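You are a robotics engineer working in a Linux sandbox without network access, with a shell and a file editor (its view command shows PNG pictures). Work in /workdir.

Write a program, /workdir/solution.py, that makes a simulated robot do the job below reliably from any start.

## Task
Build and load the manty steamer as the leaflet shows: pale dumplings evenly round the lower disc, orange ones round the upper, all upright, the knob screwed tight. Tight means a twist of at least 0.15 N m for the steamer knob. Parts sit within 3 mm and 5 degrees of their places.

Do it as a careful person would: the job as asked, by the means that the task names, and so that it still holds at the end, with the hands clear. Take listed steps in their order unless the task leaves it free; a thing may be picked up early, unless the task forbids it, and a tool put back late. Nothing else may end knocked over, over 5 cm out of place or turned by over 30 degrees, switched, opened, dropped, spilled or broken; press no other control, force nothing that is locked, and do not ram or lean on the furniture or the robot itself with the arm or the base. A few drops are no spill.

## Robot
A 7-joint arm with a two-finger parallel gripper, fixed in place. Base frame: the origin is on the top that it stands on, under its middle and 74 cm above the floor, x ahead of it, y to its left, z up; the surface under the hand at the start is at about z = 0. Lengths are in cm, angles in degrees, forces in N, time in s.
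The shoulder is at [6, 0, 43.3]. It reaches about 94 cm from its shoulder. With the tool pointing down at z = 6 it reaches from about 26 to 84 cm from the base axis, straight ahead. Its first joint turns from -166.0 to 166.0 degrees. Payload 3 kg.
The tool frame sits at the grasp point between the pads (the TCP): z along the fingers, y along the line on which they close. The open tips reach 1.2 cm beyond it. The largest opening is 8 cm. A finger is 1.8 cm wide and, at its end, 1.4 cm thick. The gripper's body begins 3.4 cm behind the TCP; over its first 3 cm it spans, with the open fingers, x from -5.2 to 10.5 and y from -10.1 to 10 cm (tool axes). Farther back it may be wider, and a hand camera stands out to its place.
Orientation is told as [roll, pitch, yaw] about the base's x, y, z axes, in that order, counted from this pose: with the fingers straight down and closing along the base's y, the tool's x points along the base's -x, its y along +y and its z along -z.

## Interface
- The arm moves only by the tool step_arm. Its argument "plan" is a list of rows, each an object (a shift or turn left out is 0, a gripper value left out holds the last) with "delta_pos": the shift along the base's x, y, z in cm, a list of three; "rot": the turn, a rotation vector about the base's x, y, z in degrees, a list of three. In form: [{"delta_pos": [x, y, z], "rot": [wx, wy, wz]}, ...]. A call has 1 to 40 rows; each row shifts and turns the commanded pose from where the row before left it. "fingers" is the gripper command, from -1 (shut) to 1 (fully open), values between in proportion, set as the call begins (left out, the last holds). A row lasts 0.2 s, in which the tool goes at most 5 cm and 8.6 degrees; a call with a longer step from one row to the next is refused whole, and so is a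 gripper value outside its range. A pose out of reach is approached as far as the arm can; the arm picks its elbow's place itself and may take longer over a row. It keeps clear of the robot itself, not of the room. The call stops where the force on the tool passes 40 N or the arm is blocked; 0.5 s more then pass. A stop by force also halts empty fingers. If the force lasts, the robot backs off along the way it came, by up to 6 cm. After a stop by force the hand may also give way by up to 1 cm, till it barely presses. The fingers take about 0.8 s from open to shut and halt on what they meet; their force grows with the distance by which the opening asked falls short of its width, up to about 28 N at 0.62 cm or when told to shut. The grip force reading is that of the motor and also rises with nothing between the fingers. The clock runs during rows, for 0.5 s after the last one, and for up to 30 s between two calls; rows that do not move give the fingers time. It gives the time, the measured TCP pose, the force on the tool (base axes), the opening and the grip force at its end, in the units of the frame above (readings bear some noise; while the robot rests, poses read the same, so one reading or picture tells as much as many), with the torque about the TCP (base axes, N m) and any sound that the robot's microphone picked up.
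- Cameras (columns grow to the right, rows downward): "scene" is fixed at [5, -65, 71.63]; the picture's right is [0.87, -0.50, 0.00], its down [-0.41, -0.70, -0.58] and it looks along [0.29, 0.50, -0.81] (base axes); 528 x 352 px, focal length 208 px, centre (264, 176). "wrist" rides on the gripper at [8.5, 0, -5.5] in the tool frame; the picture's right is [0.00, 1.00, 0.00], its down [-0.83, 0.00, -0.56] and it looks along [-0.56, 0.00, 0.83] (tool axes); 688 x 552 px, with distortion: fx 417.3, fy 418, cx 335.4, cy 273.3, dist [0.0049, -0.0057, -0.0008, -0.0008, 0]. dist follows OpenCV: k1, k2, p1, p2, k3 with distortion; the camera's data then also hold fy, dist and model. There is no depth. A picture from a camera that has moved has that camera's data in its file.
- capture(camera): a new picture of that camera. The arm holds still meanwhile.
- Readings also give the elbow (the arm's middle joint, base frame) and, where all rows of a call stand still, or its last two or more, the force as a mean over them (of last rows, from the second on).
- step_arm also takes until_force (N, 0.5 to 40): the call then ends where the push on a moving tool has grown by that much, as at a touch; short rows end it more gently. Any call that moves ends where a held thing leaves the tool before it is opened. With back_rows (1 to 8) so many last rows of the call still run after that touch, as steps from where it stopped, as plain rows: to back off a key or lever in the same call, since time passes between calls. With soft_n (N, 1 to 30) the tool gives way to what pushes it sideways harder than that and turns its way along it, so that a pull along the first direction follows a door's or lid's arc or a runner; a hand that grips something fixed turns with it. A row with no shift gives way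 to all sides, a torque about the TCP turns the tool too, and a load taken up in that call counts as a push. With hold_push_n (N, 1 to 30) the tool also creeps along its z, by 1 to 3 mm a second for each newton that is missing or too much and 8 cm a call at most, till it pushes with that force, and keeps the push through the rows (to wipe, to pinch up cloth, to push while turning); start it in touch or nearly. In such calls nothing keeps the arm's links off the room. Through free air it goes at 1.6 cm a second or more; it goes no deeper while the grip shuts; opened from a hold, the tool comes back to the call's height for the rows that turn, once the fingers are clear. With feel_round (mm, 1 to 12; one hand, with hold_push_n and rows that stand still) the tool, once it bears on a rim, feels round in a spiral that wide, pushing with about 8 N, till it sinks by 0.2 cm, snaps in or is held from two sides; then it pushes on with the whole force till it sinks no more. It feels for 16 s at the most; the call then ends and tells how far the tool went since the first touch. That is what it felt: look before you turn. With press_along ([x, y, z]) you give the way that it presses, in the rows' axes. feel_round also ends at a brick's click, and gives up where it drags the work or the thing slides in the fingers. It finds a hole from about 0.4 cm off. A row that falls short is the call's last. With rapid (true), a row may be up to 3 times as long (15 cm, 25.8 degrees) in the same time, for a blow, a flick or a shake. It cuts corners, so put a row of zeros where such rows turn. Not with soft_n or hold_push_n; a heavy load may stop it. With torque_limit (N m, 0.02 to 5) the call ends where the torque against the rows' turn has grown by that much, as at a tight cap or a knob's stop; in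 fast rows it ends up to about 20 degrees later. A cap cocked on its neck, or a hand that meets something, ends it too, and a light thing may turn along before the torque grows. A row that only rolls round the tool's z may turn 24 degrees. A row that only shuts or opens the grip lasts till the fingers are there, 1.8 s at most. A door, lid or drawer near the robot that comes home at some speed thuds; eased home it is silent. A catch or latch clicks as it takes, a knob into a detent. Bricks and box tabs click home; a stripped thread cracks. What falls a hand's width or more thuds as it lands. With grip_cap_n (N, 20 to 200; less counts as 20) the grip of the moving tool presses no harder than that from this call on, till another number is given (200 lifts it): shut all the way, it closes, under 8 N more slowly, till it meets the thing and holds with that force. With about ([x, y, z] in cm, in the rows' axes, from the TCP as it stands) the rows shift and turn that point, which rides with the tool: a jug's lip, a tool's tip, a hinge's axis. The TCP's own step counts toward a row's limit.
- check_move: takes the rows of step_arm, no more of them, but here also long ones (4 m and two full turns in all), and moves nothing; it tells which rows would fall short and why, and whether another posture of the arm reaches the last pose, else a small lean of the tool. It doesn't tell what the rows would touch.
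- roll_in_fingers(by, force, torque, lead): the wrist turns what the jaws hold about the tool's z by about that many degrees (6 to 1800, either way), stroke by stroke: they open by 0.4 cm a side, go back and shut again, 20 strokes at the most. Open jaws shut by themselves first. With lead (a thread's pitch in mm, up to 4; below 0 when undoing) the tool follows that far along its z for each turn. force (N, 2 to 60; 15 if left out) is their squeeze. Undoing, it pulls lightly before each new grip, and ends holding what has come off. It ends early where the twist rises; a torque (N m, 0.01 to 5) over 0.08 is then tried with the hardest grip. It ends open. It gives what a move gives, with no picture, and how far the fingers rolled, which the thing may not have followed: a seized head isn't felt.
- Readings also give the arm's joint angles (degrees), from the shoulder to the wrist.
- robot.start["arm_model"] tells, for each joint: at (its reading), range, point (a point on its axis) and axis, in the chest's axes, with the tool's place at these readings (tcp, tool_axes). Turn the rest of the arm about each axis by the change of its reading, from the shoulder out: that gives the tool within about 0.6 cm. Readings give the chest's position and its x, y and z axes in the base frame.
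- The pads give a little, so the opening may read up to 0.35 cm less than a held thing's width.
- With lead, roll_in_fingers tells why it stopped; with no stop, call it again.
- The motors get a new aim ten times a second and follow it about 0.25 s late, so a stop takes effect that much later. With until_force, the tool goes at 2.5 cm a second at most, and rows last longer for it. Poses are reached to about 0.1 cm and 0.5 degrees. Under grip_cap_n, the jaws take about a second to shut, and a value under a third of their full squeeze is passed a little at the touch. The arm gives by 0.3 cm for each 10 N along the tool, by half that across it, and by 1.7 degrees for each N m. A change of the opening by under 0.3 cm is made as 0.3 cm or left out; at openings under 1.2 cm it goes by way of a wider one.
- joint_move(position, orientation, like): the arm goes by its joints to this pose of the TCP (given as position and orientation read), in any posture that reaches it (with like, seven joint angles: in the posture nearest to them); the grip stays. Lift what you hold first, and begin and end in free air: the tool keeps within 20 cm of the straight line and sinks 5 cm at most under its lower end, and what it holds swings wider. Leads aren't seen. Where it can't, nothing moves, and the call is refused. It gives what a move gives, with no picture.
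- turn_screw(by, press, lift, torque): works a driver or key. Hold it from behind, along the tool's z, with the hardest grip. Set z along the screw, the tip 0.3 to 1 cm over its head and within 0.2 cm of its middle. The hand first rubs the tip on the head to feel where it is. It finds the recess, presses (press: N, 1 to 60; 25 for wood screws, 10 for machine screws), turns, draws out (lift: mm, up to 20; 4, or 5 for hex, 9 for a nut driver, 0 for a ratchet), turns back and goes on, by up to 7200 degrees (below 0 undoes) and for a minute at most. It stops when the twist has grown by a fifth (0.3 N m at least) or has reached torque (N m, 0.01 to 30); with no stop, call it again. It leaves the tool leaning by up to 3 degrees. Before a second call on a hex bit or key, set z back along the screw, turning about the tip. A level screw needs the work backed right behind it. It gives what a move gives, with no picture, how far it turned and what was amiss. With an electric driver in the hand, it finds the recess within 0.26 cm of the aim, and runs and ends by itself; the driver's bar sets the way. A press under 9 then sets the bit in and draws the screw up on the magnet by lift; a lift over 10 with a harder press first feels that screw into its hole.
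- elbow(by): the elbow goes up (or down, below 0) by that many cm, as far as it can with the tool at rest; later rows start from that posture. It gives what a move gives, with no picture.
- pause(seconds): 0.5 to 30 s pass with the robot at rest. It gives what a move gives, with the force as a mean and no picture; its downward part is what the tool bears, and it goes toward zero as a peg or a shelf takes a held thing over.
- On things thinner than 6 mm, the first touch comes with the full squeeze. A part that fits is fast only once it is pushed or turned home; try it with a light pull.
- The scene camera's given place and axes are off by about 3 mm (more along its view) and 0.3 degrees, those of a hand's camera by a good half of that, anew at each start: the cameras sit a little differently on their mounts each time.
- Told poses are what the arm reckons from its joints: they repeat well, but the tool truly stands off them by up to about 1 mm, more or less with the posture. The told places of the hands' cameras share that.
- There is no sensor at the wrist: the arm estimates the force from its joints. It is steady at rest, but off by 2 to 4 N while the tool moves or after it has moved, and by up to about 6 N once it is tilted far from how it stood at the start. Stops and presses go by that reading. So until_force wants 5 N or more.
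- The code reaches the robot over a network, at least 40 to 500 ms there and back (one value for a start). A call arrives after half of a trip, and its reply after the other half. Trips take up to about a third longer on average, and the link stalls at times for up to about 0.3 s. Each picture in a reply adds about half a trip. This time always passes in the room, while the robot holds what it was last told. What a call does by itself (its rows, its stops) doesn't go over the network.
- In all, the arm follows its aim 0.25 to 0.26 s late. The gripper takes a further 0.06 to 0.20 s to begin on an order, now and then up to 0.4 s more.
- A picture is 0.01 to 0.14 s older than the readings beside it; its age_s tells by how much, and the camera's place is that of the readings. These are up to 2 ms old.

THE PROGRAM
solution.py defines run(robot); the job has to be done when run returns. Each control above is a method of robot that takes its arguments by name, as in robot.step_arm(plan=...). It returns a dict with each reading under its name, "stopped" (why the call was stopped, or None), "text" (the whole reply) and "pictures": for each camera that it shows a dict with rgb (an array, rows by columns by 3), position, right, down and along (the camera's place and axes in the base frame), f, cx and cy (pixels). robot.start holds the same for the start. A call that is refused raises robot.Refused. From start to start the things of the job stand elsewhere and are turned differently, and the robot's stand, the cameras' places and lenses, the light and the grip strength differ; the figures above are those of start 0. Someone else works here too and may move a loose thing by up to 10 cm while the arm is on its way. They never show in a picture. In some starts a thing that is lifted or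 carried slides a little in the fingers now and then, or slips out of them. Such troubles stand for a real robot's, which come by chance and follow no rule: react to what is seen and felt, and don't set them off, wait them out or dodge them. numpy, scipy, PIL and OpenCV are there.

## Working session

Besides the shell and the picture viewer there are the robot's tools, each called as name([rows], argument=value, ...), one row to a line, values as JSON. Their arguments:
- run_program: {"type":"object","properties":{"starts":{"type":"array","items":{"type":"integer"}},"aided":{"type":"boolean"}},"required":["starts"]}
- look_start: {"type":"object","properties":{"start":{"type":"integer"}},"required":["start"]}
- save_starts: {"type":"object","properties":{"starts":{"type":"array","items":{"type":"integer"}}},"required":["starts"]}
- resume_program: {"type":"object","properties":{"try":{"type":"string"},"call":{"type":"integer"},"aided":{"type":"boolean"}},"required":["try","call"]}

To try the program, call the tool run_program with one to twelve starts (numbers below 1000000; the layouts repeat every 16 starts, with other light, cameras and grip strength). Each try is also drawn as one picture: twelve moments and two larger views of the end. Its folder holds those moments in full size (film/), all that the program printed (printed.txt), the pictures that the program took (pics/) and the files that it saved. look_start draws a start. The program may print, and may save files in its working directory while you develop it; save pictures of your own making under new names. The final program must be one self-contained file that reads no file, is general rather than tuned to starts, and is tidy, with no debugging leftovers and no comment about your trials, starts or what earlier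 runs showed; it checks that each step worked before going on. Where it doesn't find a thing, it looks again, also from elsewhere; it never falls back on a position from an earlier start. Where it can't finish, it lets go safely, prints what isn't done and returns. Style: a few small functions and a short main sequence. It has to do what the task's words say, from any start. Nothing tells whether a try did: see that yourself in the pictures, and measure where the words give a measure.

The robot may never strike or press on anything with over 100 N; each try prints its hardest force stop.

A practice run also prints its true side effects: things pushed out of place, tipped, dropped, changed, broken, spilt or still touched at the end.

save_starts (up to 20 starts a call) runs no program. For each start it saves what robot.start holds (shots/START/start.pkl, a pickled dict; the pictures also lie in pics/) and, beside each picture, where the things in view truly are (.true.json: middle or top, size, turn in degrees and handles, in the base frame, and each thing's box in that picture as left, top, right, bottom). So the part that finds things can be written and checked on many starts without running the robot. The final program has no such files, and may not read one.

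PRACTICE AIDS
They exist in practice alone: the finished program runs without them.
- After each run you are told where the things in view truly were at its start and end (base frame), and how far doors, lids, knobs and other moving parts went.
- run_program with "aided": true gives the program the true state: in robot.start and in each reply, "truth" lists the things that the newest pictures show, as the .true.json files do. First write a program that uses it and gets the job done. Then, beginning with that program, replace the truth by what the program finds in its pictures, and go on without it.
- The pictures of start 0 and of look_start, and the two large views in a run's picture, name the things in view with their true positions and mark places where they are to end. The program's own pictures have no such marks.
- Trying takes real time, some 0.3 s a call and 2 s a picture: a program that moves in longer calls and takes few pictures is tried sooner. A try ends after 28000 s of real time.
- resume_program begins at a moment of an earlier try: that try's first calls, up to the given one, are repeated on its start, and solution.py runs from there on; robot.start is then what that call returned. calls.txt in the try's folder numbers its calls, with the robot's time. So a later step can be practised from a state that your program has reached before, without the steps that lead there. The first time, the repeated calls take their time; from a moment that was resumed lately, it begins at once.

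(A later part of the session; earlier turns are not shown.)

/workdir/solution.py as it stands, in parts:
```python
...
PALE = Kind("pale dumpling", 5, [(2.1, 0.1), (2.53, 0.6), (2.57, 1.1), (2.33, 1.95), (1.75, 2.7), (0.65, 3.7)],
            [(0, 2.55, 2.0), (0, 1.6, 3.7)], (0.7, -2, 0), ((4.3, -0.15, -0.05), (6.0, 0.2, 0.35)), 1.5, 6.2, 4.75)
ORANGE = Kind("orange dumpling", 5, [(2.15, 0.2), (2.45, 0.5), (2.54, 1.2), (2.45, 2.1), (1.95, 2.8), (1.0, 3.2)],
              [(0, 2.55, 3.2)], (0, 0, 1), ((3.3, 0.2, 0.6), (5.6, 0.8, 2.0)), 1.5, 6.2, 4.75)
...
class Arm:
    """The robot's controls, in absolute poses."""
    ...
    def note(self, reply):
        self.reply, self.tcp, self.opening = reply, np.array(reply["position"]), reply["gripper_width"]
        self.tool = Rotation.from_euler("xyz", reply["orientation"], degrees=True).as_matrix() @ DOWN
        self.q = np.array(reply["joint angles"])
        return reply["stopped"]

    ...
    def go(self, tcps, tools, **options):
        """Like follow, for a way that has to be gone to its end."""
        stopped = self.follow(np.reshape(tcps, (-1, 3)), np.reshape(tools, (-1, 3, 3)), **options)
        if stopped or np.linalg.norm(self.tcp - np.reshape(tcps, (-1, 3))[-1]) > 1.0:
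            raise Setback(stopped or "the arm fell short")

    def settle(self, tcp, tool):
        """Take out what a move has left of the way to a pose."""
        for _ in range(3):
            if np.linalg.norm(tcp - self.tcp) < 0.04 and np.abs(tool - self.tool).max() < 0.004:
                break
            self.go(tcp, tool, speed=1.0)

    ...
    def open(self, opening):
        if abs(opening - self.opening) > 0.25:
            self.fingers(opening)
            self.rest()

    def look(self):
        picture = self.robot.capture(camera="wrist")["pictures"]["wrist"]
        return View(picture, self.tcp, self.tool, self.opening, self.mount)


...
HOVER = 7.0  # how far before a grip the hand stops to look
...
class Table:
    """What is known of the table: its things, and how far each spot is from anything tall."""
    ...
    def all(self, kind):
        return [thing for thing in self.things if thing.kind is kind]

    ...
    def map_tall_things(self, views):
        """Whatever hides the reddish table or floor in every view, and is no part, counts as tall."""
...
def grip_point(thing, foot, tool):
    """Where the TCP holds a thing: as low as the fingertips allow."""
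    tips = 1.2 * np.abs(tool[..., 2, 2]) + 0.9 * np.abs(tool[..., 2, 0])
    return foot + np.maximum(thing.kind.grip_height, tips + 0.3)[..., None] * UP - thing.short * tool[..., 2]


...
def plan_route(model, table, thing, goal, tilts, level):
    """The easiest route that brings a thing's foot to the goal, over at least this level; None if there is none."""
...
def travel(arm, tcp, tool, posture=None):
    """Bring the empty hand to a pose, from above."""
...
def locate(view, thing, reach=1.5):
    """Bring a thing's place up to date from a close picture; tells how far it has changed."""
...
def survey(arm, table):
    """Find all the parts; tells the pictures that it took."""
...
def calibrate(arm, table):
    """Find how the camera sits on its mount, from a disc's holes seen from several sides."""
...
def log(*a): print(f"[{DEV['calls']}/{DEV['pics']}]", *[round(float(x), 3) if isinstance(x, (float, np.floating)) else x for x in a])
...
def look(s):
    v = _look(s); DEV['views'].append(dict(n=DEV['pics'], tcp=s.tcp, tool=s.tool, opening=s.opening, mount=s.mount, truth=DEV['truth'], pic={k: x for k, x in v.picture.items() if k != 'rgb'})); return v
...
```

```bash
cd /workdir && cat src/e_find.py src/f_job.py src/z_dev.py; cat mk.sh lg.sh
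```

```text
# ---------------------------------------------------------------- taking stock

def rise(arm):
    """Bring the hand up to where it is clear of everything."""
    if arm.tcp[2] < HIGH - 1:
        arm.go(high_point(arm.model, arm.tcp, arm.tool), arm.tool)


def travel(arm, tcp, tool, posture=None):
    """Bring the empty hand to a pose, from above."""
    rise(arm)
    high = tcp if tcp[2] >= HIGH else high_point(arm.model, tcp, tool)
    arm.swing(high, tool, arm.model.posture(high, tool[None])[0][0] if posture is None else posture)
    if tcp[2] < HIGH:
        arm.go(tcp, tool)


def locate(view, thing, reach=1.5):
    """Bring a thing's place up to date from a close picture; tells how far it has changed."""
    if thing.kind is DISC:
        at, axis, _ = fit_disc(view, thing.at, reach) or (None, None, None)
        seen = at is not None and abs(at[2] - thing.at[2]) < 0.6 and span(axis) < 0.07
        log_seen(view, thing, at, float(seen))
    else:
        at, score = fit_outline(view, thing.kind, thing.at, reach)
        seen = score > 0.45
        log_seen(view, thing, at, score)
        if not seen and cheat(thing) is not None: at, seen = cheat(thing), True
    if not seen:
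        raise Setback(f"the {thing.kind.name} is not where it was")
    change = (at - thing.at) * [1, 1, 0]
    thing.at = thing.at + change
    return change


def locate_steamer(view, table, reach=1.5):
    others = [thing for thing in table.things if table.on_steamer(thing) and thing is not table.top]
    change = locate(view, table.top, reach)
    for thing in others:
        thing.at = thing.at + change


def view_from_above(arm, at, height):
    """A picture straight down on a place."""
    tool = attitude(bearing(at - arm.model.shoulder), 34)
    arm.open(8.0)
    travel(arm, at * [1, 1, 0] + height * UP - tool @ CAMERA * [1, 1, 0], tool)
    return arm.look()


def overview(arm, turned):
    """Pictures of the whole table from high up."""
    views = []
    arm.open(8.0)
    for radius, tilt, azimuths in ((34, 30, range(-72, 73, 36)), (52, 8, range(66, -67, -22))):
        for azimuth in np.add(azimuths, turned):
            travel(arm, arm.model.shoulder * [1, 1, 0] + polar(radius, azimuth, 44), attitude(azimuth, tilt))
            views.append(arm.look())
    return views


def find_loose_parts(views, table):
    table.things = [thing for thing in table.things if thing.fixed]
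    for kind in KINDS:
        if len(table.all(kind)) == kind.count:
            continue
        if kind in (STAND, DISC):
            found = sightings(views, kind, [0.0], lambda view, spot: 0.0)
        else:
            floors = [disc.at[2] + DISC_FLOOR for disc in table.all(DISC) if disc is table.top]
            found = sightings(views, kind, [BOARD_TOP] + floors, table.ground)
        log('found', kind.name, [(round(float(s), 2), *a.round(1).tolist()) for s, a in found][:kind.count + 2] if DEV['surveys'] else [round(float(s), 2) for s, a in found])
        for score, at in found:
            taken = any(np.linalg.norm(at - thing.at) < (10 if kind is DISC else 4) for thing in table.things)
            if score > 0.6 and not taken and len(table.all(kind)) < kind.count:
                table.things.append(Thing(kind, at))
    DEV['surveys'] += 1
    return [kind.name for kind in KINDS if len(table.all(kind)) < kind.count]


def survey(arm, table):
    """Find all the parts; tells the pictures that it took."""
    views = []
    if any(thing.fixed for thing in table.things):
        views.append(view_from_above(arm, table.rod, 28))
        locate_steamer(views[0], table, reach=11)
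    for turned in (0, 11, -11):
        views += overview(arm, turned)
        missing = find_loose_parts(views, table)
        if not missing:
            return views
    raise Setback(f"a {missing[0]} is nowhere to be seen")


def calibrate(arm, table):
    """Find how the camera sits on its mount, from a disc's holes seen from several sides."""
    disc = min(table.all(DISC), key=lambda disc: abs(span(disc.at - arm.model.shoulder) - 45))
    heading, views = bearing(disc.at - arm.model.shoulder), []
    for spin, tilt in ((120, 0), (30, 0), (-60, 0), (0, 45)):
        travel(arm, disc.at + 16 * UP, attitude(heading + spin, tilt))
        views.append(arm.look())
    fits = [fit_disc(view, disc.at) for view in views]
    if not all(fits):
        raise Setback("the disc is not where it was")

    def misfit(x):
        for view in views:
            view.correct(x[:6])
        floor = disc.at + [*x[6:], DISC_FLOOR]
        return np.concatenate([ring_misfit(view, fit[2], floor) for view, fit in zip(views, fits)] + [0.15 * x[:6]])
    best = least_squares(misfit, np.zeros(8), loss="soft_l1", f_scale=0.03)
    log('calib', best.x, np.std(best.fun))
    if np.std(best.fun) > 0.06:
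        raise Setback("the pictures of the disc don't agree")
    arm.mount, disc.at = best.x[:6], disc.at + [*best.x[6:], 0]


# ---------------------------------------------------------------- handling

def hold_softly(arm, kind):
    """Close on soft food and watch the jaws settle; if they begin to hunt or press, open and begin again."""
    for _ in range(5):
        arm.fingers(kind.squeeze)
        jaw = []
        for _ in range(3):
            jaw.append((arm.opening, arm.reply['grasp_force']))
            if arm.reply["grasp_force"] > 7 or arm.opening < kind.squeeze - 0.35:
                break
            arm.rest()
        else:
            if abs(arm.opening - kind.squeeze) < 0.35:
                log('     jaw', *jaw)
                return
        log('     JAW EVENT', *jaw)
        arm.open(kind.opening)
    raise Setback("the fingers won't settle")


def hold_firmly(arm, kind):
    arm.fingers(0, cap=200)
    arm.rest()
    if arm.opening < 2.0:
        raise Setback(f"the fingers missed the {kind.name}")


def in_hand(arm, view):
    """How far the load has moved in the fingers, and how clearly it shows."""
    foot = arm.tcp - grip_point(arm.load, np.zeros(3), arm.tool)
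    at, score = fit_outline(view, arm.load.kind, foot, 1.0)
    return at - foot, score


def holding(arm):
    """Whether the load is still between the fingers."""
    if not arm.load.kind.squeeze:
        return arm.opening > 2.0
    score = in_hand(arm, arm.look())[1]
    log('     holding', score, truth(arm.load.kind, arm.tcp))
    return score > 0.25


def pick(arm, route):
    thing, tool = route.thing, route.take
    arm.open(thing.kind.opening)
    travel(arm, grip_point(thing, thing.at, tool) - HOVER * tool[:, 2], tool, route.posture)
    if span(locate(arm.look(), thing)) > 1.0:
        raise Setback(f"the {thing.kind.name} has been moved")
    grip = grip_point(thing, thing.at, tool)
    arm.go(grip - 4 * tool[:, 2], tool)
    arm.go(grip, tool, speed=1.0, until_force=8)
    arm.settle(grip, tool)
    (hold_softly if thing.kind.squeeze else hold_firmly)(arm, thing.kind)
    arm.load, arm.trail = thing, []
    show(arm, 'closed')


def carry(arm, table, route, goal):
    """Bring the load to the route's level over the goal."""
    thing = route.thing
    lift = lift_point(thing.at, route.take)
    feet, tools = carry_way(lift, goal, table.rod, route.level), carry_tools(route.take, route.spin)
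    arm.go(grip_point(thing, lift, route.take), route.take, speed=1.5)
    arm.go(grip_point(thing, feet, tools), tools)
    show(arm, 'carried')


def let_go(arm, opening):
    """Open the fingers and back off along them."""
    arm.open(opening)
    arm.load = None
    arm.go(arm.tcp - HOVER * arm.tool[:, 2], arm.tool, speed=2.0)


def set_down(arm, route, goal):
    thing = route.thing
    grip = grip_point(thing, goal, route.put)
    arm.go(grip + 0.6 * UP, route.put, speed=1.0)
    arm.settle(grip, route.put)
    thing.at = goal
    let_go(arm, thing.kind.opening)


def clear_hand(arm):
    """After a setback: take a load back the way it came, let go and withdraw."""
    if arm.load and arm.trail and holding(arm):
        tcps, tools = zip(*arm.trail[::-1])
        arm.follow(np.array(tcps), np.array(tools), speed=1.0, until_force=8)
    if arm.tcp[2] < ROD_TOP + 5:
        arm.open(max(arm.opening, arm.load.kind.opening if arm.load else 5.0))
        arm.move(arm.tcp - HOVER * arm.tool[:, 2], speed=2.0)
    arm.load = None
    arm.move(high_point(arm.model, arm.tcp, arm.tool))


def find_route(arm, table, errands, tilts, level):
    """A route for the first of these pairs of a thing and its goal that has one; None if none has."""
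    for thing, goal in errands:
        for thing.short in (0.0, 0.4, 0.8)[:3 if thing.kind.squeeze else 1]:
            route = plan_route(arm.model, table, thing, goal, tilts, level)
            if route:
                log('route', thing.kind.name, thing.at, goal, desc(route), thing.short)
                return route
        log('no route', thing.kind.name, thing.at, goal)
    return None


def bring_nearer(arm, table, things):
    """Set one of these things, which lie awkwardly, on a free part of the table, where it can be gripped afresh."""
    places = sorted(table.vacant, key=lambda place: abs(span(place - arm.model.shoulder) - 50))
    errands = [(thing, place) for thing in things for place in places
               if min(span(place - other.at) - other.kind.radius for other in table.things) > thing.kind.radius + 1]
    route = find_route(arm, table, errands, ALL_TILTS, 6.0)
    if route is None:
        raise Setback(f"there is no way to bring the {things[0].kind.name}")
    pick(arm, route)
    carry(arm, table, route, route.goal)
    set_down(arm, route, route.goal)


def choose_route(arm, table, errands, tilts, level):
    """Like find_route, but a thing is first brought nearer where there is none."""
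    for _ in range(2):
        route = find_route(arm, table, errands, tilts, level)
        if route:
            return route
        bring_nearer(arm, table, [thing for thing, _ in errands])
    raise Setback(f"there is no way to bring the {errands[0][0].kind.name}")


# ---------------------------------------------------------------- the steps of the leaflet

def bring_over_rod(arm, table, route):
    """Sight the rod in the posture that will meet it, then fetch the part and hold it over the rod."""
    arm.open(8.0)
    travel(arm, table.rod + 22 * UP, route.put)
    locate_steamer(arm.look(), table)
    pick(arm, route)
    carry(arm, table, route, table.rod)


def line_up_disc(arm, over):
    """Bring the held disc's foot to this place, level, by its holes."""
    for _ in range(5):
        expected = arm.tcp - DISC.grip_height * UP
        foot, axis, _ = fit_disc(arm.look(), expected) or (None, None, None)
        log('in hand', None if foot is None else foot - over, axis, truth(DISC, expected))
        if foot is None or np.linalg.norm(foot - expected) > 0.8 or span(axis) > 0.07:
            break
        if span(foot - over) < 0.07 and span(axis) < 0.015:
            return foot
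        levelled = Rotation.align_vectors(UP, axis)[0].as_matrix()
        arm.settle(over + levelled @ (arm.tcp - foot), levelled @ arm.tool)
    raise Setback("the disc has slipped in the fingers")


def lower_on_rod(arm, depth):
    """Go down by this much; where the bore catches on the rod, feel for the way."""
    seat = arm.tcp[2] - depth
    for _ in range(4):
        arm.move(np.r_[arm.tcp[:2], seat], speed=min(0.5, depth / 6), until_force=6)
        show(arm, f'down {arm.tcp[2] - seat:.2f}')
        if arm.tcp[2] < seat + 0.35:
            return
        arm.note(arm.robot.step_arm(plan=[{}] * 3, hold_push_n=8, feel_round=3, press_along=[0, 0, -1]))
        show(arm, f'felt {arm.tcp[2] - seat:.2f}')
    raise Setback(f"the {arm.load.kind.name} won't go down the rod")


def mount_disc(arm, table, seat):
    if table.top.at[2] >= seat:
        return
    tilts = (52, 56) if seat == COLLAR_TOP else (-20, -10, 0, 10, 20, 30, 40, 50)
    food = np.mean([thing.at for thing in table.all(PALE if seat == COLLAR_TOP else ORANGE)], 0)
    discs = sorted(table.loose(DISC), key=lambda disc: span(disc.at - food))
    route = choose_route(arm, table, [(disc, table.rod + seat * UP) for disc in discs], tilts, ROD_TOP + 1.2)
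    disc = route.thing
    bring_over_rod(arm, table, route)
    foot = line_up_disc(arm, table.rod + (ROD_TOP + 0.6) * UP)
    lower_on_rod(arm, foot[2] - seat)
    table.vacant.append(disc.at)
    disc.at = table.rod + seat * UP
    table.close_stack()
    let_go(arm, DISC.opening)
    locate(arm.look(), disc)


def ring_errands(arm, table, kind):
    """Each dumpling that is out of place with each slot that is free for it, the handiest pair first."""
    shoulder, dumplings = arm.model.shoulder, table.all(kind)
    slots = table.top.at + polar(RING, table.phase + 72 * np.arange(5), DISC_FLOOR)
    misses = np.array([span(slots - thing.at) for thing in dumplings])
    log('RING', kind.name, misses.min(1), [span(truth(kind, t.at)[:3] - slots + table.top.at - truth(DISC, table.top.at)[:3]).min().round(2).item() for t in dumplings if t.at[2] > 2 and truth(kind, t.at) is not None and truth(DISC, table.top.at) is not None])
    stray = sorted(np.flatnonzero(misses.min(1) > SLACK), key=lambda i: span(dumplings[i].at - shoulder))
    empty = sorted(np.flatnonzero(misses.min(0) > SLACK), key=lambda j: -span(slots[j] - shoulder))
    pairs = [((misses[i, j] > 3, abs(a - b), abs(span(dumplings[i].at - shoulder) - 50)), dumplings[i], slots[j])
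             for a, i in enumerate(stray) for b, j in enumerate(empty) if np.delete(misses[:, j], i).min() > 5.3]
    return [dumplings[i] for i in stray], [pair[1:] for pair in sorted(pairs, key=lambda pair: pair[0])]


def load_disc(arm, table, kind):
    for _ in range(3 * kind.count):
        if not table.loose(kind):
            return
        view = view_from_above(arm, table.rod, table.top.at[2] + 16)
        locate_steamer(view, table)
        for thing in filter(table.on_steamer, table.all(kind)):
            locate(view, thing)
        stray, errands = ring_errands(arm, table, kind)
        if not stray:
            return
        route = find_route(arm, table, errands, ALL_TILTS, max(6.0, table.top.at[2] + 2.5))
        if route is None:
            bring_nearer(arm, table, stray)
            continue
        pick(arm, route)
        carry(arm, table, route, route.goal)
        view = arm.look()
        log('     held', in_hand(arm, view), arm.reply['grasp_force'], truth(kind, arm.tcp) is not None and truth(kind, arm.tcp) - [*(arm.tcp - grip_point(arm.load, np.zeros(3), arm.tool)), 0, 0])
        seen = fit_disc(view, table.top.at)
        set_down(arm, route, route.goal + (seen[0] - table.top.at if seen else 0) * np.array([1, 1, 0]))
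    raise Setback(f"the {kind.name}s won't stay in their places")


def mount_knob(arm, table):
    knob = table.all(KNOB)[0]
    if knob.fixed:
        return
    route = choose_route(arm, table, [(knob, table.rod + ROD_TOP * UP)], (0,), ROD_TOP + 1.2)
    bring_over_rod(arm, table, route)
    arm.settle(grip_point(knob, table.rod + (ROD_TOP + 0.5) * UP, route.put), route.put)
    log('     held', in_hand(arm, arm.look()), truth(KNOB, arm.tcp), table.rod, truth(STAND, table.rod))
    lower_on_rod(arm, 0.5 + KNOB_SLIDE)
    arm.load, knob.at = None, table.rod + (COLLAR_TOP + 2 * HUB_HEIGHT) * UP
    table.close_stack()
    arm.roll(720)
    let_go(arm, KNOB.opening)


def turn_home(arm):
    """Turn the knob in small steps with the hardest grip; tells whether its twist has risen enough."""
    def twist_after_step():
        arm.go(arm.tcp, turn(-3 * UP) @ arm.tool)
        return np.mean([arm.rest()["moment"][2] for _ in range(6)])
    free = (twist_after_step() + twist_after_step()) / 2
    hold_firmly(arm, KNOB)
    tw = []
    for _ in range(10):
        tw.append(twist_after_step() - free); arm.look()
        log('     twist', tw[-1], free, [(t['name'][8:], t['yaw']) for t in DEV['truth'] if t['name'][8:] in ('knob', 'disc')])
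        if tw[-1] > TWIST: break
    tight = tw[-1] > TWIST
    arm.open(KNOB.opening)
    return tight


def tighten_knob(arm, table):
    knob = table.all(KNOB)[0]
    tool = attitude(bearing(knob.at - arm.model.shoulder), 0)
    arm.open(KNOB.opening)
    travel(arm, grip_point(knob, knob.at, tool) + HOVER * UP, tool)
    locate_steamer(arm.look(), table)
    arm.go(grip_point(knob, knob.at, tool) + 0.2 * UP, tool, speed=1.0, until_force=8)
    tight = any(arm.roll(1800) and turn_home(arm) for _ in range(4))
    let_go(arm, KNOB.opening)
    view = arm.look()
    locate_steamer(view, table)
    at, score = fit_outline(view, KNOB, knob.at, 1.0)
    log('KNOB', tight, at - knob.at, score, truth(KNOB, knob.at))
    if not tight or span(at - knob.at) > 0.3:
        raise Setback("the knob isn't home")


STEPS = [("lower disc", mount_disc, COLLAR_TOP), ("pale dumplings", load_disc, PALE),
         ("upper disc", mount_disc, COLLAR_TOP + HUB_HEIGHT), ("orange dumplings", load_disc, ORANGE),
         ("knob on the rod", mount_knob), ("knob tight", tighten_knob)]


def run(robot):
    arm, table, undone = Arm(robot), Table(), STEPS
    for _ in range(ATTEMPTS):
        try:
            views = survey(arm, table)
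            if not arm.mount.any():
                table.map_tall_things(views)
                table.phase = bearing(table.rod - arm.model.shoulder)
                calibrate(arm, table)
            for number, (_, step, *details) in enumerate(STEPS):
                undone = STEPS[number:]
                step(arm, table, *details)
            rise(arm)
            print("The steamer is built and loaded, and its knob is tight.")
            return
        except (Setback, robot.Refused) as setback:
            print(f"Setback: {setback}")
            log('SETBACK', setback)
            clear_hand(arm)
    print("Not done:", ", ".join(name for name, *_ in undone))




# ---------------------------------------------------------------- DEV
import pickle, traceback
np.set_printoptions(precision=2, suppress=True, linewidth=200)
NAMES = {STAND: 'steamer stand', DISC: 'steamer disc', PALE: 'meat dumpling', ORANGE: 'pumpkin dumpling', KNOB: 'steamer knob'}
DEV = dict(truth=[], calls=0, pics=0, views=[], surveys=0)
def log(*a): print(f"[{DEV['calls']}/{DEV['pics']}]", *[round(float(x), 3) if isinstance(x, (float, np.floating)) else x for x in a])
def desc(r): return f"t{np.degrees(np.arcsin(r.take[2,0])):.0f} h{wrap(bearing(r.take[:,1])-90):.0f} s{r.spin:.0f} l{r.level:.0f}"
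def truth(kind, near):
    T = [t for t in DEV['truth'] if t['name'] == NAMES[kind]]
    if not T: return None
    t = min(T, key=lambda t: span(np.array(t['centre']) - near))
    return np.array([*t['centre'][:2], t['foot_top_z'][0], t['tilt'], t['yaw']])
def log_seen(view, thing, at, score):
    t = truth(thing.kind, thing.at)
    log('  seen', thing.kind.name, score, at, 'err', None if t is None or at is None else at - t[:3], None if t is None else t[3:])
def cheat(thing):
    t = truth(thing.kind, thing.at)
    if t is not None and np.linalg.norm(t[:3] - thing.at) < .6 and t[3] < 5:
        log('CHEAT'); return t[:3]
SKIP = ('clock','position','orientation','contact_force','moment','gripper_width','grasp_force','joint angles','elbow','chest position','chest axes')
def extra(d): return [l for l in d['text'].split('\n') if l.split(':')[0] not in SKIP and not l.startswith(('joints allow', 'mean force', 'stopped'))]
def show(arm, tag):
    d = arm.reply
    log('  ', tag, 'F', d['contact_force'], 'M', d['moment'], 'w', d['gripper_width'], 'g', d['grasp_force'], np.int32(d['joint angles']))
class Spy:
    def __init__(s, r): s.r = r; s.start = r.start; s.Refused = r.Refused
    def __getattr__(s, n):
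        def f(**k):
            d = getattr(s.r, n)(**k); DEV['calls'] += 1
            if n == 'capture':
                DEV['pics'] += 1; DEV['truth'] = d.get('truth') or []
            elif d.get('stopped') or extra(d): log('      >', n, d.get('stopped'), extra(d))
            return d
        return f
_look = Arm.look
def look(s):
    v = _look(s); DEV['views'].append(dict(n=DEV['pics'], tcp=s.tcp, tool=s.tool, opening=s.opening, mount=s.mount, truth=DEV['truth'], pic={k: x for k, x in v.picture.items() if k != 'rgb'})); return v
Arm.look = look
_run = run
def run(robot):
    try: _run(Spy(robot))
    except Exception: log('EXC', traceback.format_exc()[-900:])
    pickle.dump(DEV['views'], open('views.pkl', 'wb'))
    print('\n' * 3000)
cat src/[a-z]_*.py > solution.py
#!/bin/sh
# short log of a run
grep -v "^$" runs/$1/printed.txt | grep -v "seen disc 1.0\| jaw \|closed\|carried\|found\|Setback:" | grep -v "stopped in row 1: the held thing left" | awk '!/seen/ || ($0 ~ /seen/ && $0 !~ / 0\.[6-9][0-9]* \[/)' | sed 's/the commanded pose.*//' | cut -c1-${2:-190}
```

```bash
cd /workdir && cat exp0.py; echo ------; cat exp1.py; echo -----; ls; grep -h "jaw\|JAW" runs/022_start*/printed.txt | cut -c1-150 | head -70
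```

```text
def setup(robot):
    arm, table = Arm(robot), Table()
    survey(arm, table); table.stack = table.all(STAND); calibrate(arm, table)
    return arm, table
def straddle(arm, table, thing):
    kind = thing.kind
    route = plan_route(arm.model, table, thing, thing.at + [.1, 0, 0], (-20, -10, 0, 10, 20, 30, 40), 5)
    if route is None: return None
    tool = route.take
    arm.fingers(6.2)
    travel(arm, grip_point(kind, thing.at, tool) - HOVER * tool[:, 2], tool, route.posture)
    locate(arm.look(), thing); grip = grip_point(kind, thing.at, tool)
    arm.go(grip, tool, speed=1); arm.settle(grip, tool)
    return route
------
def _run(robot):
    arm = Arm(robot)
    g = np.array([56.6, -18.8, 14])
    def st(tag):
        M = arm.reply['moment']; arm.look(); log(tag, arm.reply['stopped'], 'yaw', arm.reply['orientation'][2], 'Mz', M[2], 'g', arm.reply['grasp_force'], 'knob', [(t['name'][8:], t['yaw']) for t in DEV['truth'] if t['name'][8:] in ('knob', 'stand', 'disc')])
    st('begin')
    arm.fingers(0, cap=200); arm.rest(); st('closed')
    for k in range(6):
        arm.note(robot.step_arm(plan=[{'rot': [0, 0, 2 if k < 4 else 12]}, {}, {}])); st('undo')
    for k in range(28):
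        arm.note(robot.step_arm(plan=[{'rot': [0, 0, -2.5]}, {}, {}])); st('do')
    arm.open(5.6); st('open')
-----
dev.py
exp0.py
exp1.py
kin.py
lg.sh
lib0.py
mk.sh
mont.py
pics
runs
rv.py
shots
solution.py
src
start0
t1.py
t10.py
t11.py
t12.py
t13.py
t14.py
t15.py
t16.py
t17.py
t18.py
t19.py
t2.py
t20.py
t21.py
t22.py
t23.py
t24.py
t3.py
t4.py
t5.py
t6.py
t7.py
t8.py
t9.py
v
[88/23]      jaw (4.74, 1.4) (4.73, 0.5) (4.73, 1.0)
[118/26]      jaw (4.73, 2.8) (4.69, 1.5) (4.69, 1.4)
[149/29]      jaw (4.54, 3.4) (4.78, 1.1) (4.78, 1.0)
[176/32]      JAW EVENT (4.08, 9.6)
[182/32]      jaw (4.66, 1.8) (4.66, 1.0) (4.66, 1.5)
[212/35]      jaw (4.73, 2.5) (4.69, 1.2) (4.7, 1.2)
[243/38]      jaw (4.63, 1.0) (4.62, 1.5) (4.62, 1.2)
[317/49]      jaw (4.81, 1.2) (4.8, 0.0) (4.78, 1.6)
[348/52]      jaw (4.78, 0.9) (4.78, 0.8) (4.78, 0.1)
[447/83]      jaw (4.68, 0.6) (4.68, 1.7) (4.68, 1.7)
[479/86]      jaw (4.54, 2.3) (4.79, 1.2) (4.76, 0.7)
[510/89]      jaw (4.8, 1.6) (4.78, 1.3) (4.78, 1.6)
[541/92]      jaw (4.54, 3.7) (4.79, 1.6) (4.78, 1.2)
[570/95]      jaw (4.61, 2.0) (4.6, 2.0) (4.6, 2.3)
[601/98]      jaw (4.78, 0.7) (4.78, 0.8) (4.78, 1.8)
[630/101]      jaw (4.62, 1.5) (4.62, 1.8) (4.62, 1.3)
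[88/22]      jaw (4.79, 0.9) (4.75, 1.2) (4.75, 0.7)
[117/25]      JAW EVENT (4.5, 2.9) (4.0, 8.1)
[123/25]      jaw (4.75, 0.8) (4.75, 1.2) (4.75, 0.5)
[149/28]      JAW EVENT (4.46, 3.2) (4.43, 23.0)
[155/28]      jaw (4.75, 0.4) (4.75, 0.5) (4.75, 0.6)
[183/31]      jaw (4.79, 1.3) (4.75, 0.7) (4.75, 0.9)
[214/34]      jaw (4.61, 1.7) (4.57, 0.9) (4.57, 0.8)
[246/37]      jaw (4.72, 0.7) (4.72, 1.4) (4.72, 1.1)
[308/45]      jaw (4.75, 1.0) (4.75, 1.8) (4.75, 1.4)
[364/61]      jaw (4.64, 1.8) (4.64, 1.6) (4.64, 2.0)
[395/64]      jaw (4.75, 1.4) (4.75, 1.2) (4.75, 2.0)
[426/67]      jaw (4.64, 1.3) (4.64, 1.8) (4.64, 1.8)
[456/70]      jaw (4.75, 1.2) (4.75, 1.2) (4.75, 1.2)
[484/73]      jaw (4.75, 1.6) (4.75, 0.7) (4.75, 1.5)
[539/89]      jaw (4.61, 1.6) (4.61, 1.2) (4.61, 1.6)
[83/22]      JAW EVENT (4.21, 9.0)
[89/22]      jaw (4.83, 2.5) (4.81, 1.5) (4.78, 1.4)
[140/38]      JAW EVENT (4.21, 8.6)
[143/38]      JAW EVENT (4.21, 8.6)
[149/38]      jaw (4.78, 2.1) (4.72, 1.6) (4.7, 1.3)
[180/41]      jaw (4.75, 2.6) (4.72, 1.3) (4.72, 1.6)
[211/44]      jaw (4.75, 1.8) (4.72, 1.0) (4.7, 1.7)
[242/47]      jaw (4.72, 1.0) (4.7, 0.7) (4.7, 1.0)
[313/65]      JAW EVENT (4.16, 7.6)
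[319/65]      jaw (4.7, 0.6) (4.7, 0.9) (4.7, 1.3)
[350/68]      jaw (4.7, 0.8) (4.67, 0.9) (4.67, 0.6)
[91/23]      jaw (4.74, 5.0) (4.51, 2.5) (4.77, 0.5)
[155/40]      jaw (4.77, 1.9) (4.77, 0.9) (4.77, 1.7)
[184/43]      jaw (4.85, 1.7) (4.81, 0.9) (4.81, 1.5)
[251/61]      JAW EVENT (4.77, 5.4) (4.18, 0.1)
[257/61]      jaw (4.77, 1.7) (4.77, 1.1) (4.77, 1.2)
[286/64]      jaw (4.81, 2.1) (4.77, 1.5) (4.77, 1.2)
```

```bash
cd /workdir && cat > exp2.py <<'EOF'
def setup(robot):
    arm, table = Arm(robot), Table()
    views = survey(arm, table); table.map_tall_things(views); calibrate(arm, table)
    return arm, table
def _run(robot):
    arm, table = setup(robot)
    rng = np.random.default_rng(int(arm.tcp[0] * 1000) % 1000)
    def cmd(w, cap=20, plan=[{}]):
        arm.note(robot.r.step_arm(plan=plan, fingers=w / 4 - 1, grip_cap_n=cap)); return (arm.opening, arm.reply['grasp_force'])
    def rest():
        arm.note(robot.r.step_arm(plan=[{}])); return (arm.opening, arm.reply['grasp_force'])
    S = {
        'A': lambda: [cmd(4.75)],
        'B': lambda: [cmd(4.75, 200)],
        'C': lambda: [cmd(5.4), cmd(5.08), cmd(4.76)],
        'D': lambda: [cmd(5.15), cmd(4.8)],
        'E': lambda: [cmd(4.87)],
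        'F': lambda: [cmd(4.75, 20, [{'delta_pos': [0, 0, 0.02]}, {'delta_pos': [0, 0, -0.02]}] * 3)],
        'G': lambda: [cmd(5.4, 200), cmd(5.08, 200), cmd(4.76, 200)],
    }
    for thing in table.all(PALE) + table.all(ORANGE):
        route = plan_route(arm.model, table, thing, thing.at + [.1, 0, 0], (-20, -10, 0, 10, 20, 30, 40), 5)
        if route is None: continue
        tool = route.take
        arm.open(6.2)
        travel(arm, grip_point(thing, thing.at, tool) - HOVER * tool[:, 2], tool, route.posture)
        need = True
        for k in rng.permutation(list(S)):
            if need:
                arm.go(grip_point(thing, thing.at, tool) - HOVER * tool[:, 2], tool)
                try: locate(arm.look(), thing)
                except Setback: break
                grip = grip_point(thing, thing.at, tool)
                arm.go(grip, tool, speed=1); arm.settle(grip, tool)
            t0 = arm.reply['clock']
            r = S[k]()
            for _ in range(3):
                if r[-1][1] > 7 or r[-1][0] < 4.4: break
                r.append(rest())
            need = max(f for _, f in r) > 3 or min(w for w, _ in r) < 4.6
            log('TRY', k, thing.kind.name[:4], int(need), *r)
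            cmd(6.2); rest()
        arm.go(arm.tcp - HOVER * tool[:, 2], tool)
EOF
cat src/[a-z]_*.py exp2.py > solution.py
```

```text
(no output)
```

run_program(starts=[2,6,7,13], aided=true)

```text
start 2: the program ran to its end; ended at 586 s after 463 calls; force stops 0; side effects: mt meat broken; picture: runs/023_start2/film.png
truly, at the start (base frame, cm): steamer stand middle [52.9, 26.9, 7.4], turned 31.0 degrees; steamer disc middle [24.0, 28.4, 2.8], turned 19.0 degrees; meat dumpling middle [18.1, -0.1, 3.1], turned -2.0 degrees; meat dumpling middle [26.7, -0.6, 3.1], turned 48.0 degrees; meat dumpling middle [35.4, -0.7, 3.1], turned 98.0 degrees; meat dumpling middle [22.7, 6.8, 3.1], turned 148.0 degrees; meat dumpling middle [31.4, 6.4, 3.1], turned -162.0 degrees; steamer disc middle [77.0, 37.2, 2.8], turned 2.0 degrees; pumpkin dumpling middle [73.8, 3.0, 2.8], turned 21.0 degrees; pumpkin dumpling middle [81.9, 5.9, 2.8], turned 71.0 degrees; pumpkin dumpling middle [89.9, 9.2, 2.8], turned 121.0 degrees; pumpkin dumpling middle [75.3, 11.2, 2.8], turned 171.0 degrees; pumpkin dumpling middle [83.5, 14.2, 2.8], turned -139.0 degrees; steamer knob middle [48.5, 7.3, 1.9], turned -30.0 degrees; meat dumpling board middle [26.9, 3.0, 0.6], turned -2.0 degrees; pumpkin dumpling board middle [80.6, 9.2, 0.6], turned 21.0 degrees
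truly, at the end (base frame, cm): steamer stand middle [52.9, 26.9, 7.4], turned 31.0 degrees; steamer disc middle [24.0, 28.4, 2.8], turned 19.0 degrees; meat dumpling middle [18.1, -0.1, 3.1], turned -2.0 degrees; meat dumpling middle [26.7, -0.7, 3.1], turned 47.0 degrees; meat dumpling middle [35.4, -0.7, 3.1], turned 97.0 degrees; meat dumpling middle [22.6, 6.9, 3.1], turned 142.0 degrees; meat dumpling middle [28.3, 6.4, 2.7], turned -165.0 degrees; steamer disc middle [77.0, 37.2, 2.8], turned 2.0 degrees; pumpkin dumpling middle [73.8, 3.0, 2.8], turned 21.0 degrees; pumpkin dumpling middle [81.8, 6.1, 2.8], turned 68.0 degrees; pumpkin dumpling middle [89.9, 9.2, 2.8], turned 121.0 degrees; pumpkin dumpling middle [75.2, 11.0, 2.8], turned 176.0 degrees; pumpkin dumpling middle [83.5, 14.2, 2.8], turned -142.0 degrees; steamer knob middle [48.5, 7.3, 1.9], turned -30.0 degrees; pumpkin dumpling board middle [80.6, 9.2, 0.6], turned 21.0 degrees

start 6: the program ran to its end; ended at 498 s after 394 calls; force stops 0; side effects: mt pumpkin broken; mt pumpkin is still touched; picture: runs/023_start6/film.png
truly, at the start (base frame, cm): steamer stand middle [56.6, -18.9, 7.4], turned -59.0 degrees; steamer disc middle [38.9, 0.0, 2.8], turned -74.0 degrees; meat dumpling middle [20.2, -18.1, 3.1], turned -49.0 degrees; meat dumpling middle [25.6, -24.8, 3.1], turned 1.0 degrees; meat dumpling middle [31.5, -31.2, 3.1], turned 51.0 degrees; meat dumpling middle [28.4, -16.8, 3.1], turned 101.0 degrees; meat dumpling middle [34.0, -23.4, 3.1], turned 151.0 degrees; steamer disc middle [81.2, -32.5, 2.8], turned -49.0 degrees; pumpkin dumpling middle [57.2, -42.8, 2.8], turned -59.0 degrees; pumpkin dumpling middle [61.5, -50.2, 2.8], turned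 -9.0 degrees; pumpkin dumpling middle [66.3, -57.5, 2.8], turned 41.0 degrees; pumpkin dumpling middle [65.5, -42.8, 2.8], turned 91.0 degrees; pumpkin dumpling middle [69.9, -50.2, 2.8], turned 141.0 degrees; steamer knob middle [47.9, -36.2, 1.9], turned -64.0 degrees; steamer leaflet middle [76.7, 2.8, 13.3], turned -45.0 degrees; meat dumpling board middle [28.4, -22.4, 0.6], turned -49.0 degrees
truly, at the end (base frame, cm): steamer stand middle [56.6, -18.9, 7.4], turned -59.0 degrees; steamer disc middle [38.9, 0.0, 2.8], turned -74.0 degrees; meat dumpling middle [20.2, -18.1, 3.1], turned -48.0 degrees; meat dumpling middle [25.6, -24.8, 3.1], turned 1.0 degrees; meat dumpling middle [31.5, -31.2, 3.1], turned 50.0 degrees; meat dumpling middle [28.4, -16.7, 3.1], turned 101.0 degrees; meat dumpling middle [33.9, -23.4, 3.1], turned 150.0 degrees; steamer disc middle [81.2, -32.5, 2.8], turned -49.0 degrees; pumpkin dumpling middle [57.2, -42.8, 2.8], turned -59.0 degrees; pumpkin dumpling middle [61.5, -50.2, 2.8], turned -11.0 degrees; pumpkin dumpling middle [66.3, -57.5, 2.8], turned 41.0 degrees; pumpkin dumpling middle [63.0, -41.5, 2.0], turned 91.0 degrees; pumpkin dumpling middle [69.9, -50.3, 2.8], turned 141.0 degrees; steamer knob middle [47.9, -36.2, 1.9], turned -64.0 degrees; pumpkin dumpling board middle [64.6, -48.4, 0.6], turned -59.0 degrees; meat dumpling board middle [28.4, -22.4, 0.6], turned -49.0 degrees

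start 7: the program ran to its end; ended at 232 s after 180 calls; force stops 0; side effects: mt meat broken; mt meat is still touched; picture: runs/023_start7/film.png
truly, at the start (base frame, cm): steamer stand middle [41.2, -3.6, 7.4], turned -140.0 degrees; steamer disc middle [68.3, 2.5, 2.8], turned -134.0 degrees; meat dumpling middle [56.9, 27.6, 3.1], turned -148.0 degrees; meat dumpling middle [49.5, 23.2, 3.1], turned -98.0 degrees; meat dumpling middle [42.3, 18.4, 3.1], turned -48.0 degrees; meat dumpling middle [57.0, 19.3, 3.1], turned 2.0 degrees; meat dumpling middle [49.6, 14.8, 3.1], turned 52.0 degrees; steamer disc middle [34.2, -27.9, 2.8], turned -135.0 degrees; pumpkin dumpling middle [14.5, -14.8, 2.8], turned -133.0 degrees; pumpkin dumpling middle [8.6, -21.0, 2.8], turned -83.0 degrees; pumpkin dumpling middle [2.9, -27.6, 2.8], turned -33.0 degrees; pumpkin dumpling middle [16.9, -22.7, 2.8], turned 17.0 degrees; pumpkin dumpling middle [10.9, -29.1, 2.8], turned 67.0 degrees; steamer knob middle [27.5, 9.1, 1.9], turned -148.0 degrees; steamer leaflet middle [65.2, -32.2, 13.3], turned -134.0 degrees; meat dumpling board middle [51.4, 20.2, 0.6], turned -148.0 degrees
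truly, at the end (base frame, cm): steamer stand middle [41.2, -3.6, 7.4], turned -140.0 degrees; steamer disc middle [68.3, 2.5, 2.8], turned -134.0 degrees; meat dumpling middle [56.9, 27.6, 3.0], turned -148.0 degrees; meat dumpling middle [49.5, 23.2, 3.0], turned -98.0 degrees; meat dumpling middle [42.3, 18.4, 3.1], turned -48.0 degrees; meat dumpling middle [55.5, 21.6, 2.3], turned 2.0 degrees; meat dumpling middle [49.5, 14.8, 3.1], turned 52.0 degrees; steamer disc middle [34.2, -27.9, 2.8], turned -135.0 degrees; pumpkin dumpling middle [14.5, -14.8, 2.8], turned -133.0 degrees; pumpkin dumpling middle [8.6, -21.0, 2.8], turned -83.0 degrees; pumpkin dumpling middle [2.9, -27.6, 2.8], turned -33.0 degrees; pumpkin dumpling middle [16.9, -22.7, 2.8], turned 17.0 degrees; pumpkin dumpling middle [10.9, -29.1, 2.8], turned 67.0 degrees; steamer knob middle [27.5, 9.1, 1.9], turned -148.0 degrees; meat dumpling board middle [51.4, 20.2, 0.6], turned -148.0 degrees

start 13: the program ran to its end; ended at 581 s after 506 calls; force stops 0; side effects: none; picture: runs/023_start13/film.png
truly, at the start (base frame, cm): steamer stand middle [56.5, -17.9, 7.4], turned -40.0 degrees; steamer disc middle [40.4, 2.0, 2.8], turned -67.0 degrees; meat dumpling middle [21.4, -15.1, 3.1], turned -75.0 degrees; meat dumpling middle [23.4, -23.4, 3.1], turned -25.0 degrees; meat dumpling middle [25.9, -31.8, 3.1], turned 25.0 degrees; meat dumpling middle [29.3, -17.4, 3.1], turned 75.0 degrees; meat dumpling middle [31.4, -25.8, 3.1], turned 125.0 degrees; steamer disc middle [82.7, -34.1, 2.8], turned -44.0 degrees; pumpkin dumpling middle [59.6, -44.2, 2.8], turned -66.0 degrees; pumpkin dumpling middle [62.9, -52.2, 2.8], turned -16.0 degrees; pumpkin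 dumpling middle [66.7, -60.0, 2.8], turned 34.0 degrees; pumpkin dumpling middle [67.8, -45.3, 2.8], turned 84.0 degrees; pumpkin dumpling middle [71.2, -53.3, 2.8], turned 134.0 degrees; steamer knob middle [53.2, -37.7, 1.9], turned -21.0 degrees; meat dumpling board middle [26.8, -22.5, 0.6], turned -75.0 degrees
truly, at the end (base frame, cm): steamer stand middle [56.5, -17.9, 7.4], turned -40.0 degrees; steamer disc middle [40.4, 2.0, 2.8], turned -67.0 degrees; meat dumpling middle [21.4, -15.2, 3.1], turned -75.0 degrees; meat dumpling middle [23.3, -23.4, 3.1], turned -25.0 degrees; meat dumpling middle [25.9, -31.8, 3.1], turned 25.0 degrees; meat dumpling middle [29.4, -17.5, 3.1], turned 75.0 degrees; meat dumpling middle [31.4, -26.0, 3.1], turned 125.0 degrees; steamer disc middle [82.7, -34.1, 2.8], turned -44.0 degrees; pumpkin dumpling middle [59.5, -44.3, 2.8], turned -63.0 degrees; pumpkin dumpling middle [62.9, -52.1, 2.8], turned -20.0 degrees; pumpkin dumpling middle [66.7, -60.0, 2.8], turned 34.0 degrees; pumpkin dumpling middle [67.8, -45.3, 2.8], turned 85.0 degrees; pumpkin dumpling middle [71.2, -53.3, 2.8], turned 134.0 degrees; steamer knob middle [53.2, -37.7, 1.9], turned -21.0 degrees; pumpkin dumpling board middle [66.2, -50.7, 0.6], turned -66.0 degrees; meat dumpling board middle [26.8, -22.5, 0.6], turned -75.0 degrees
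```

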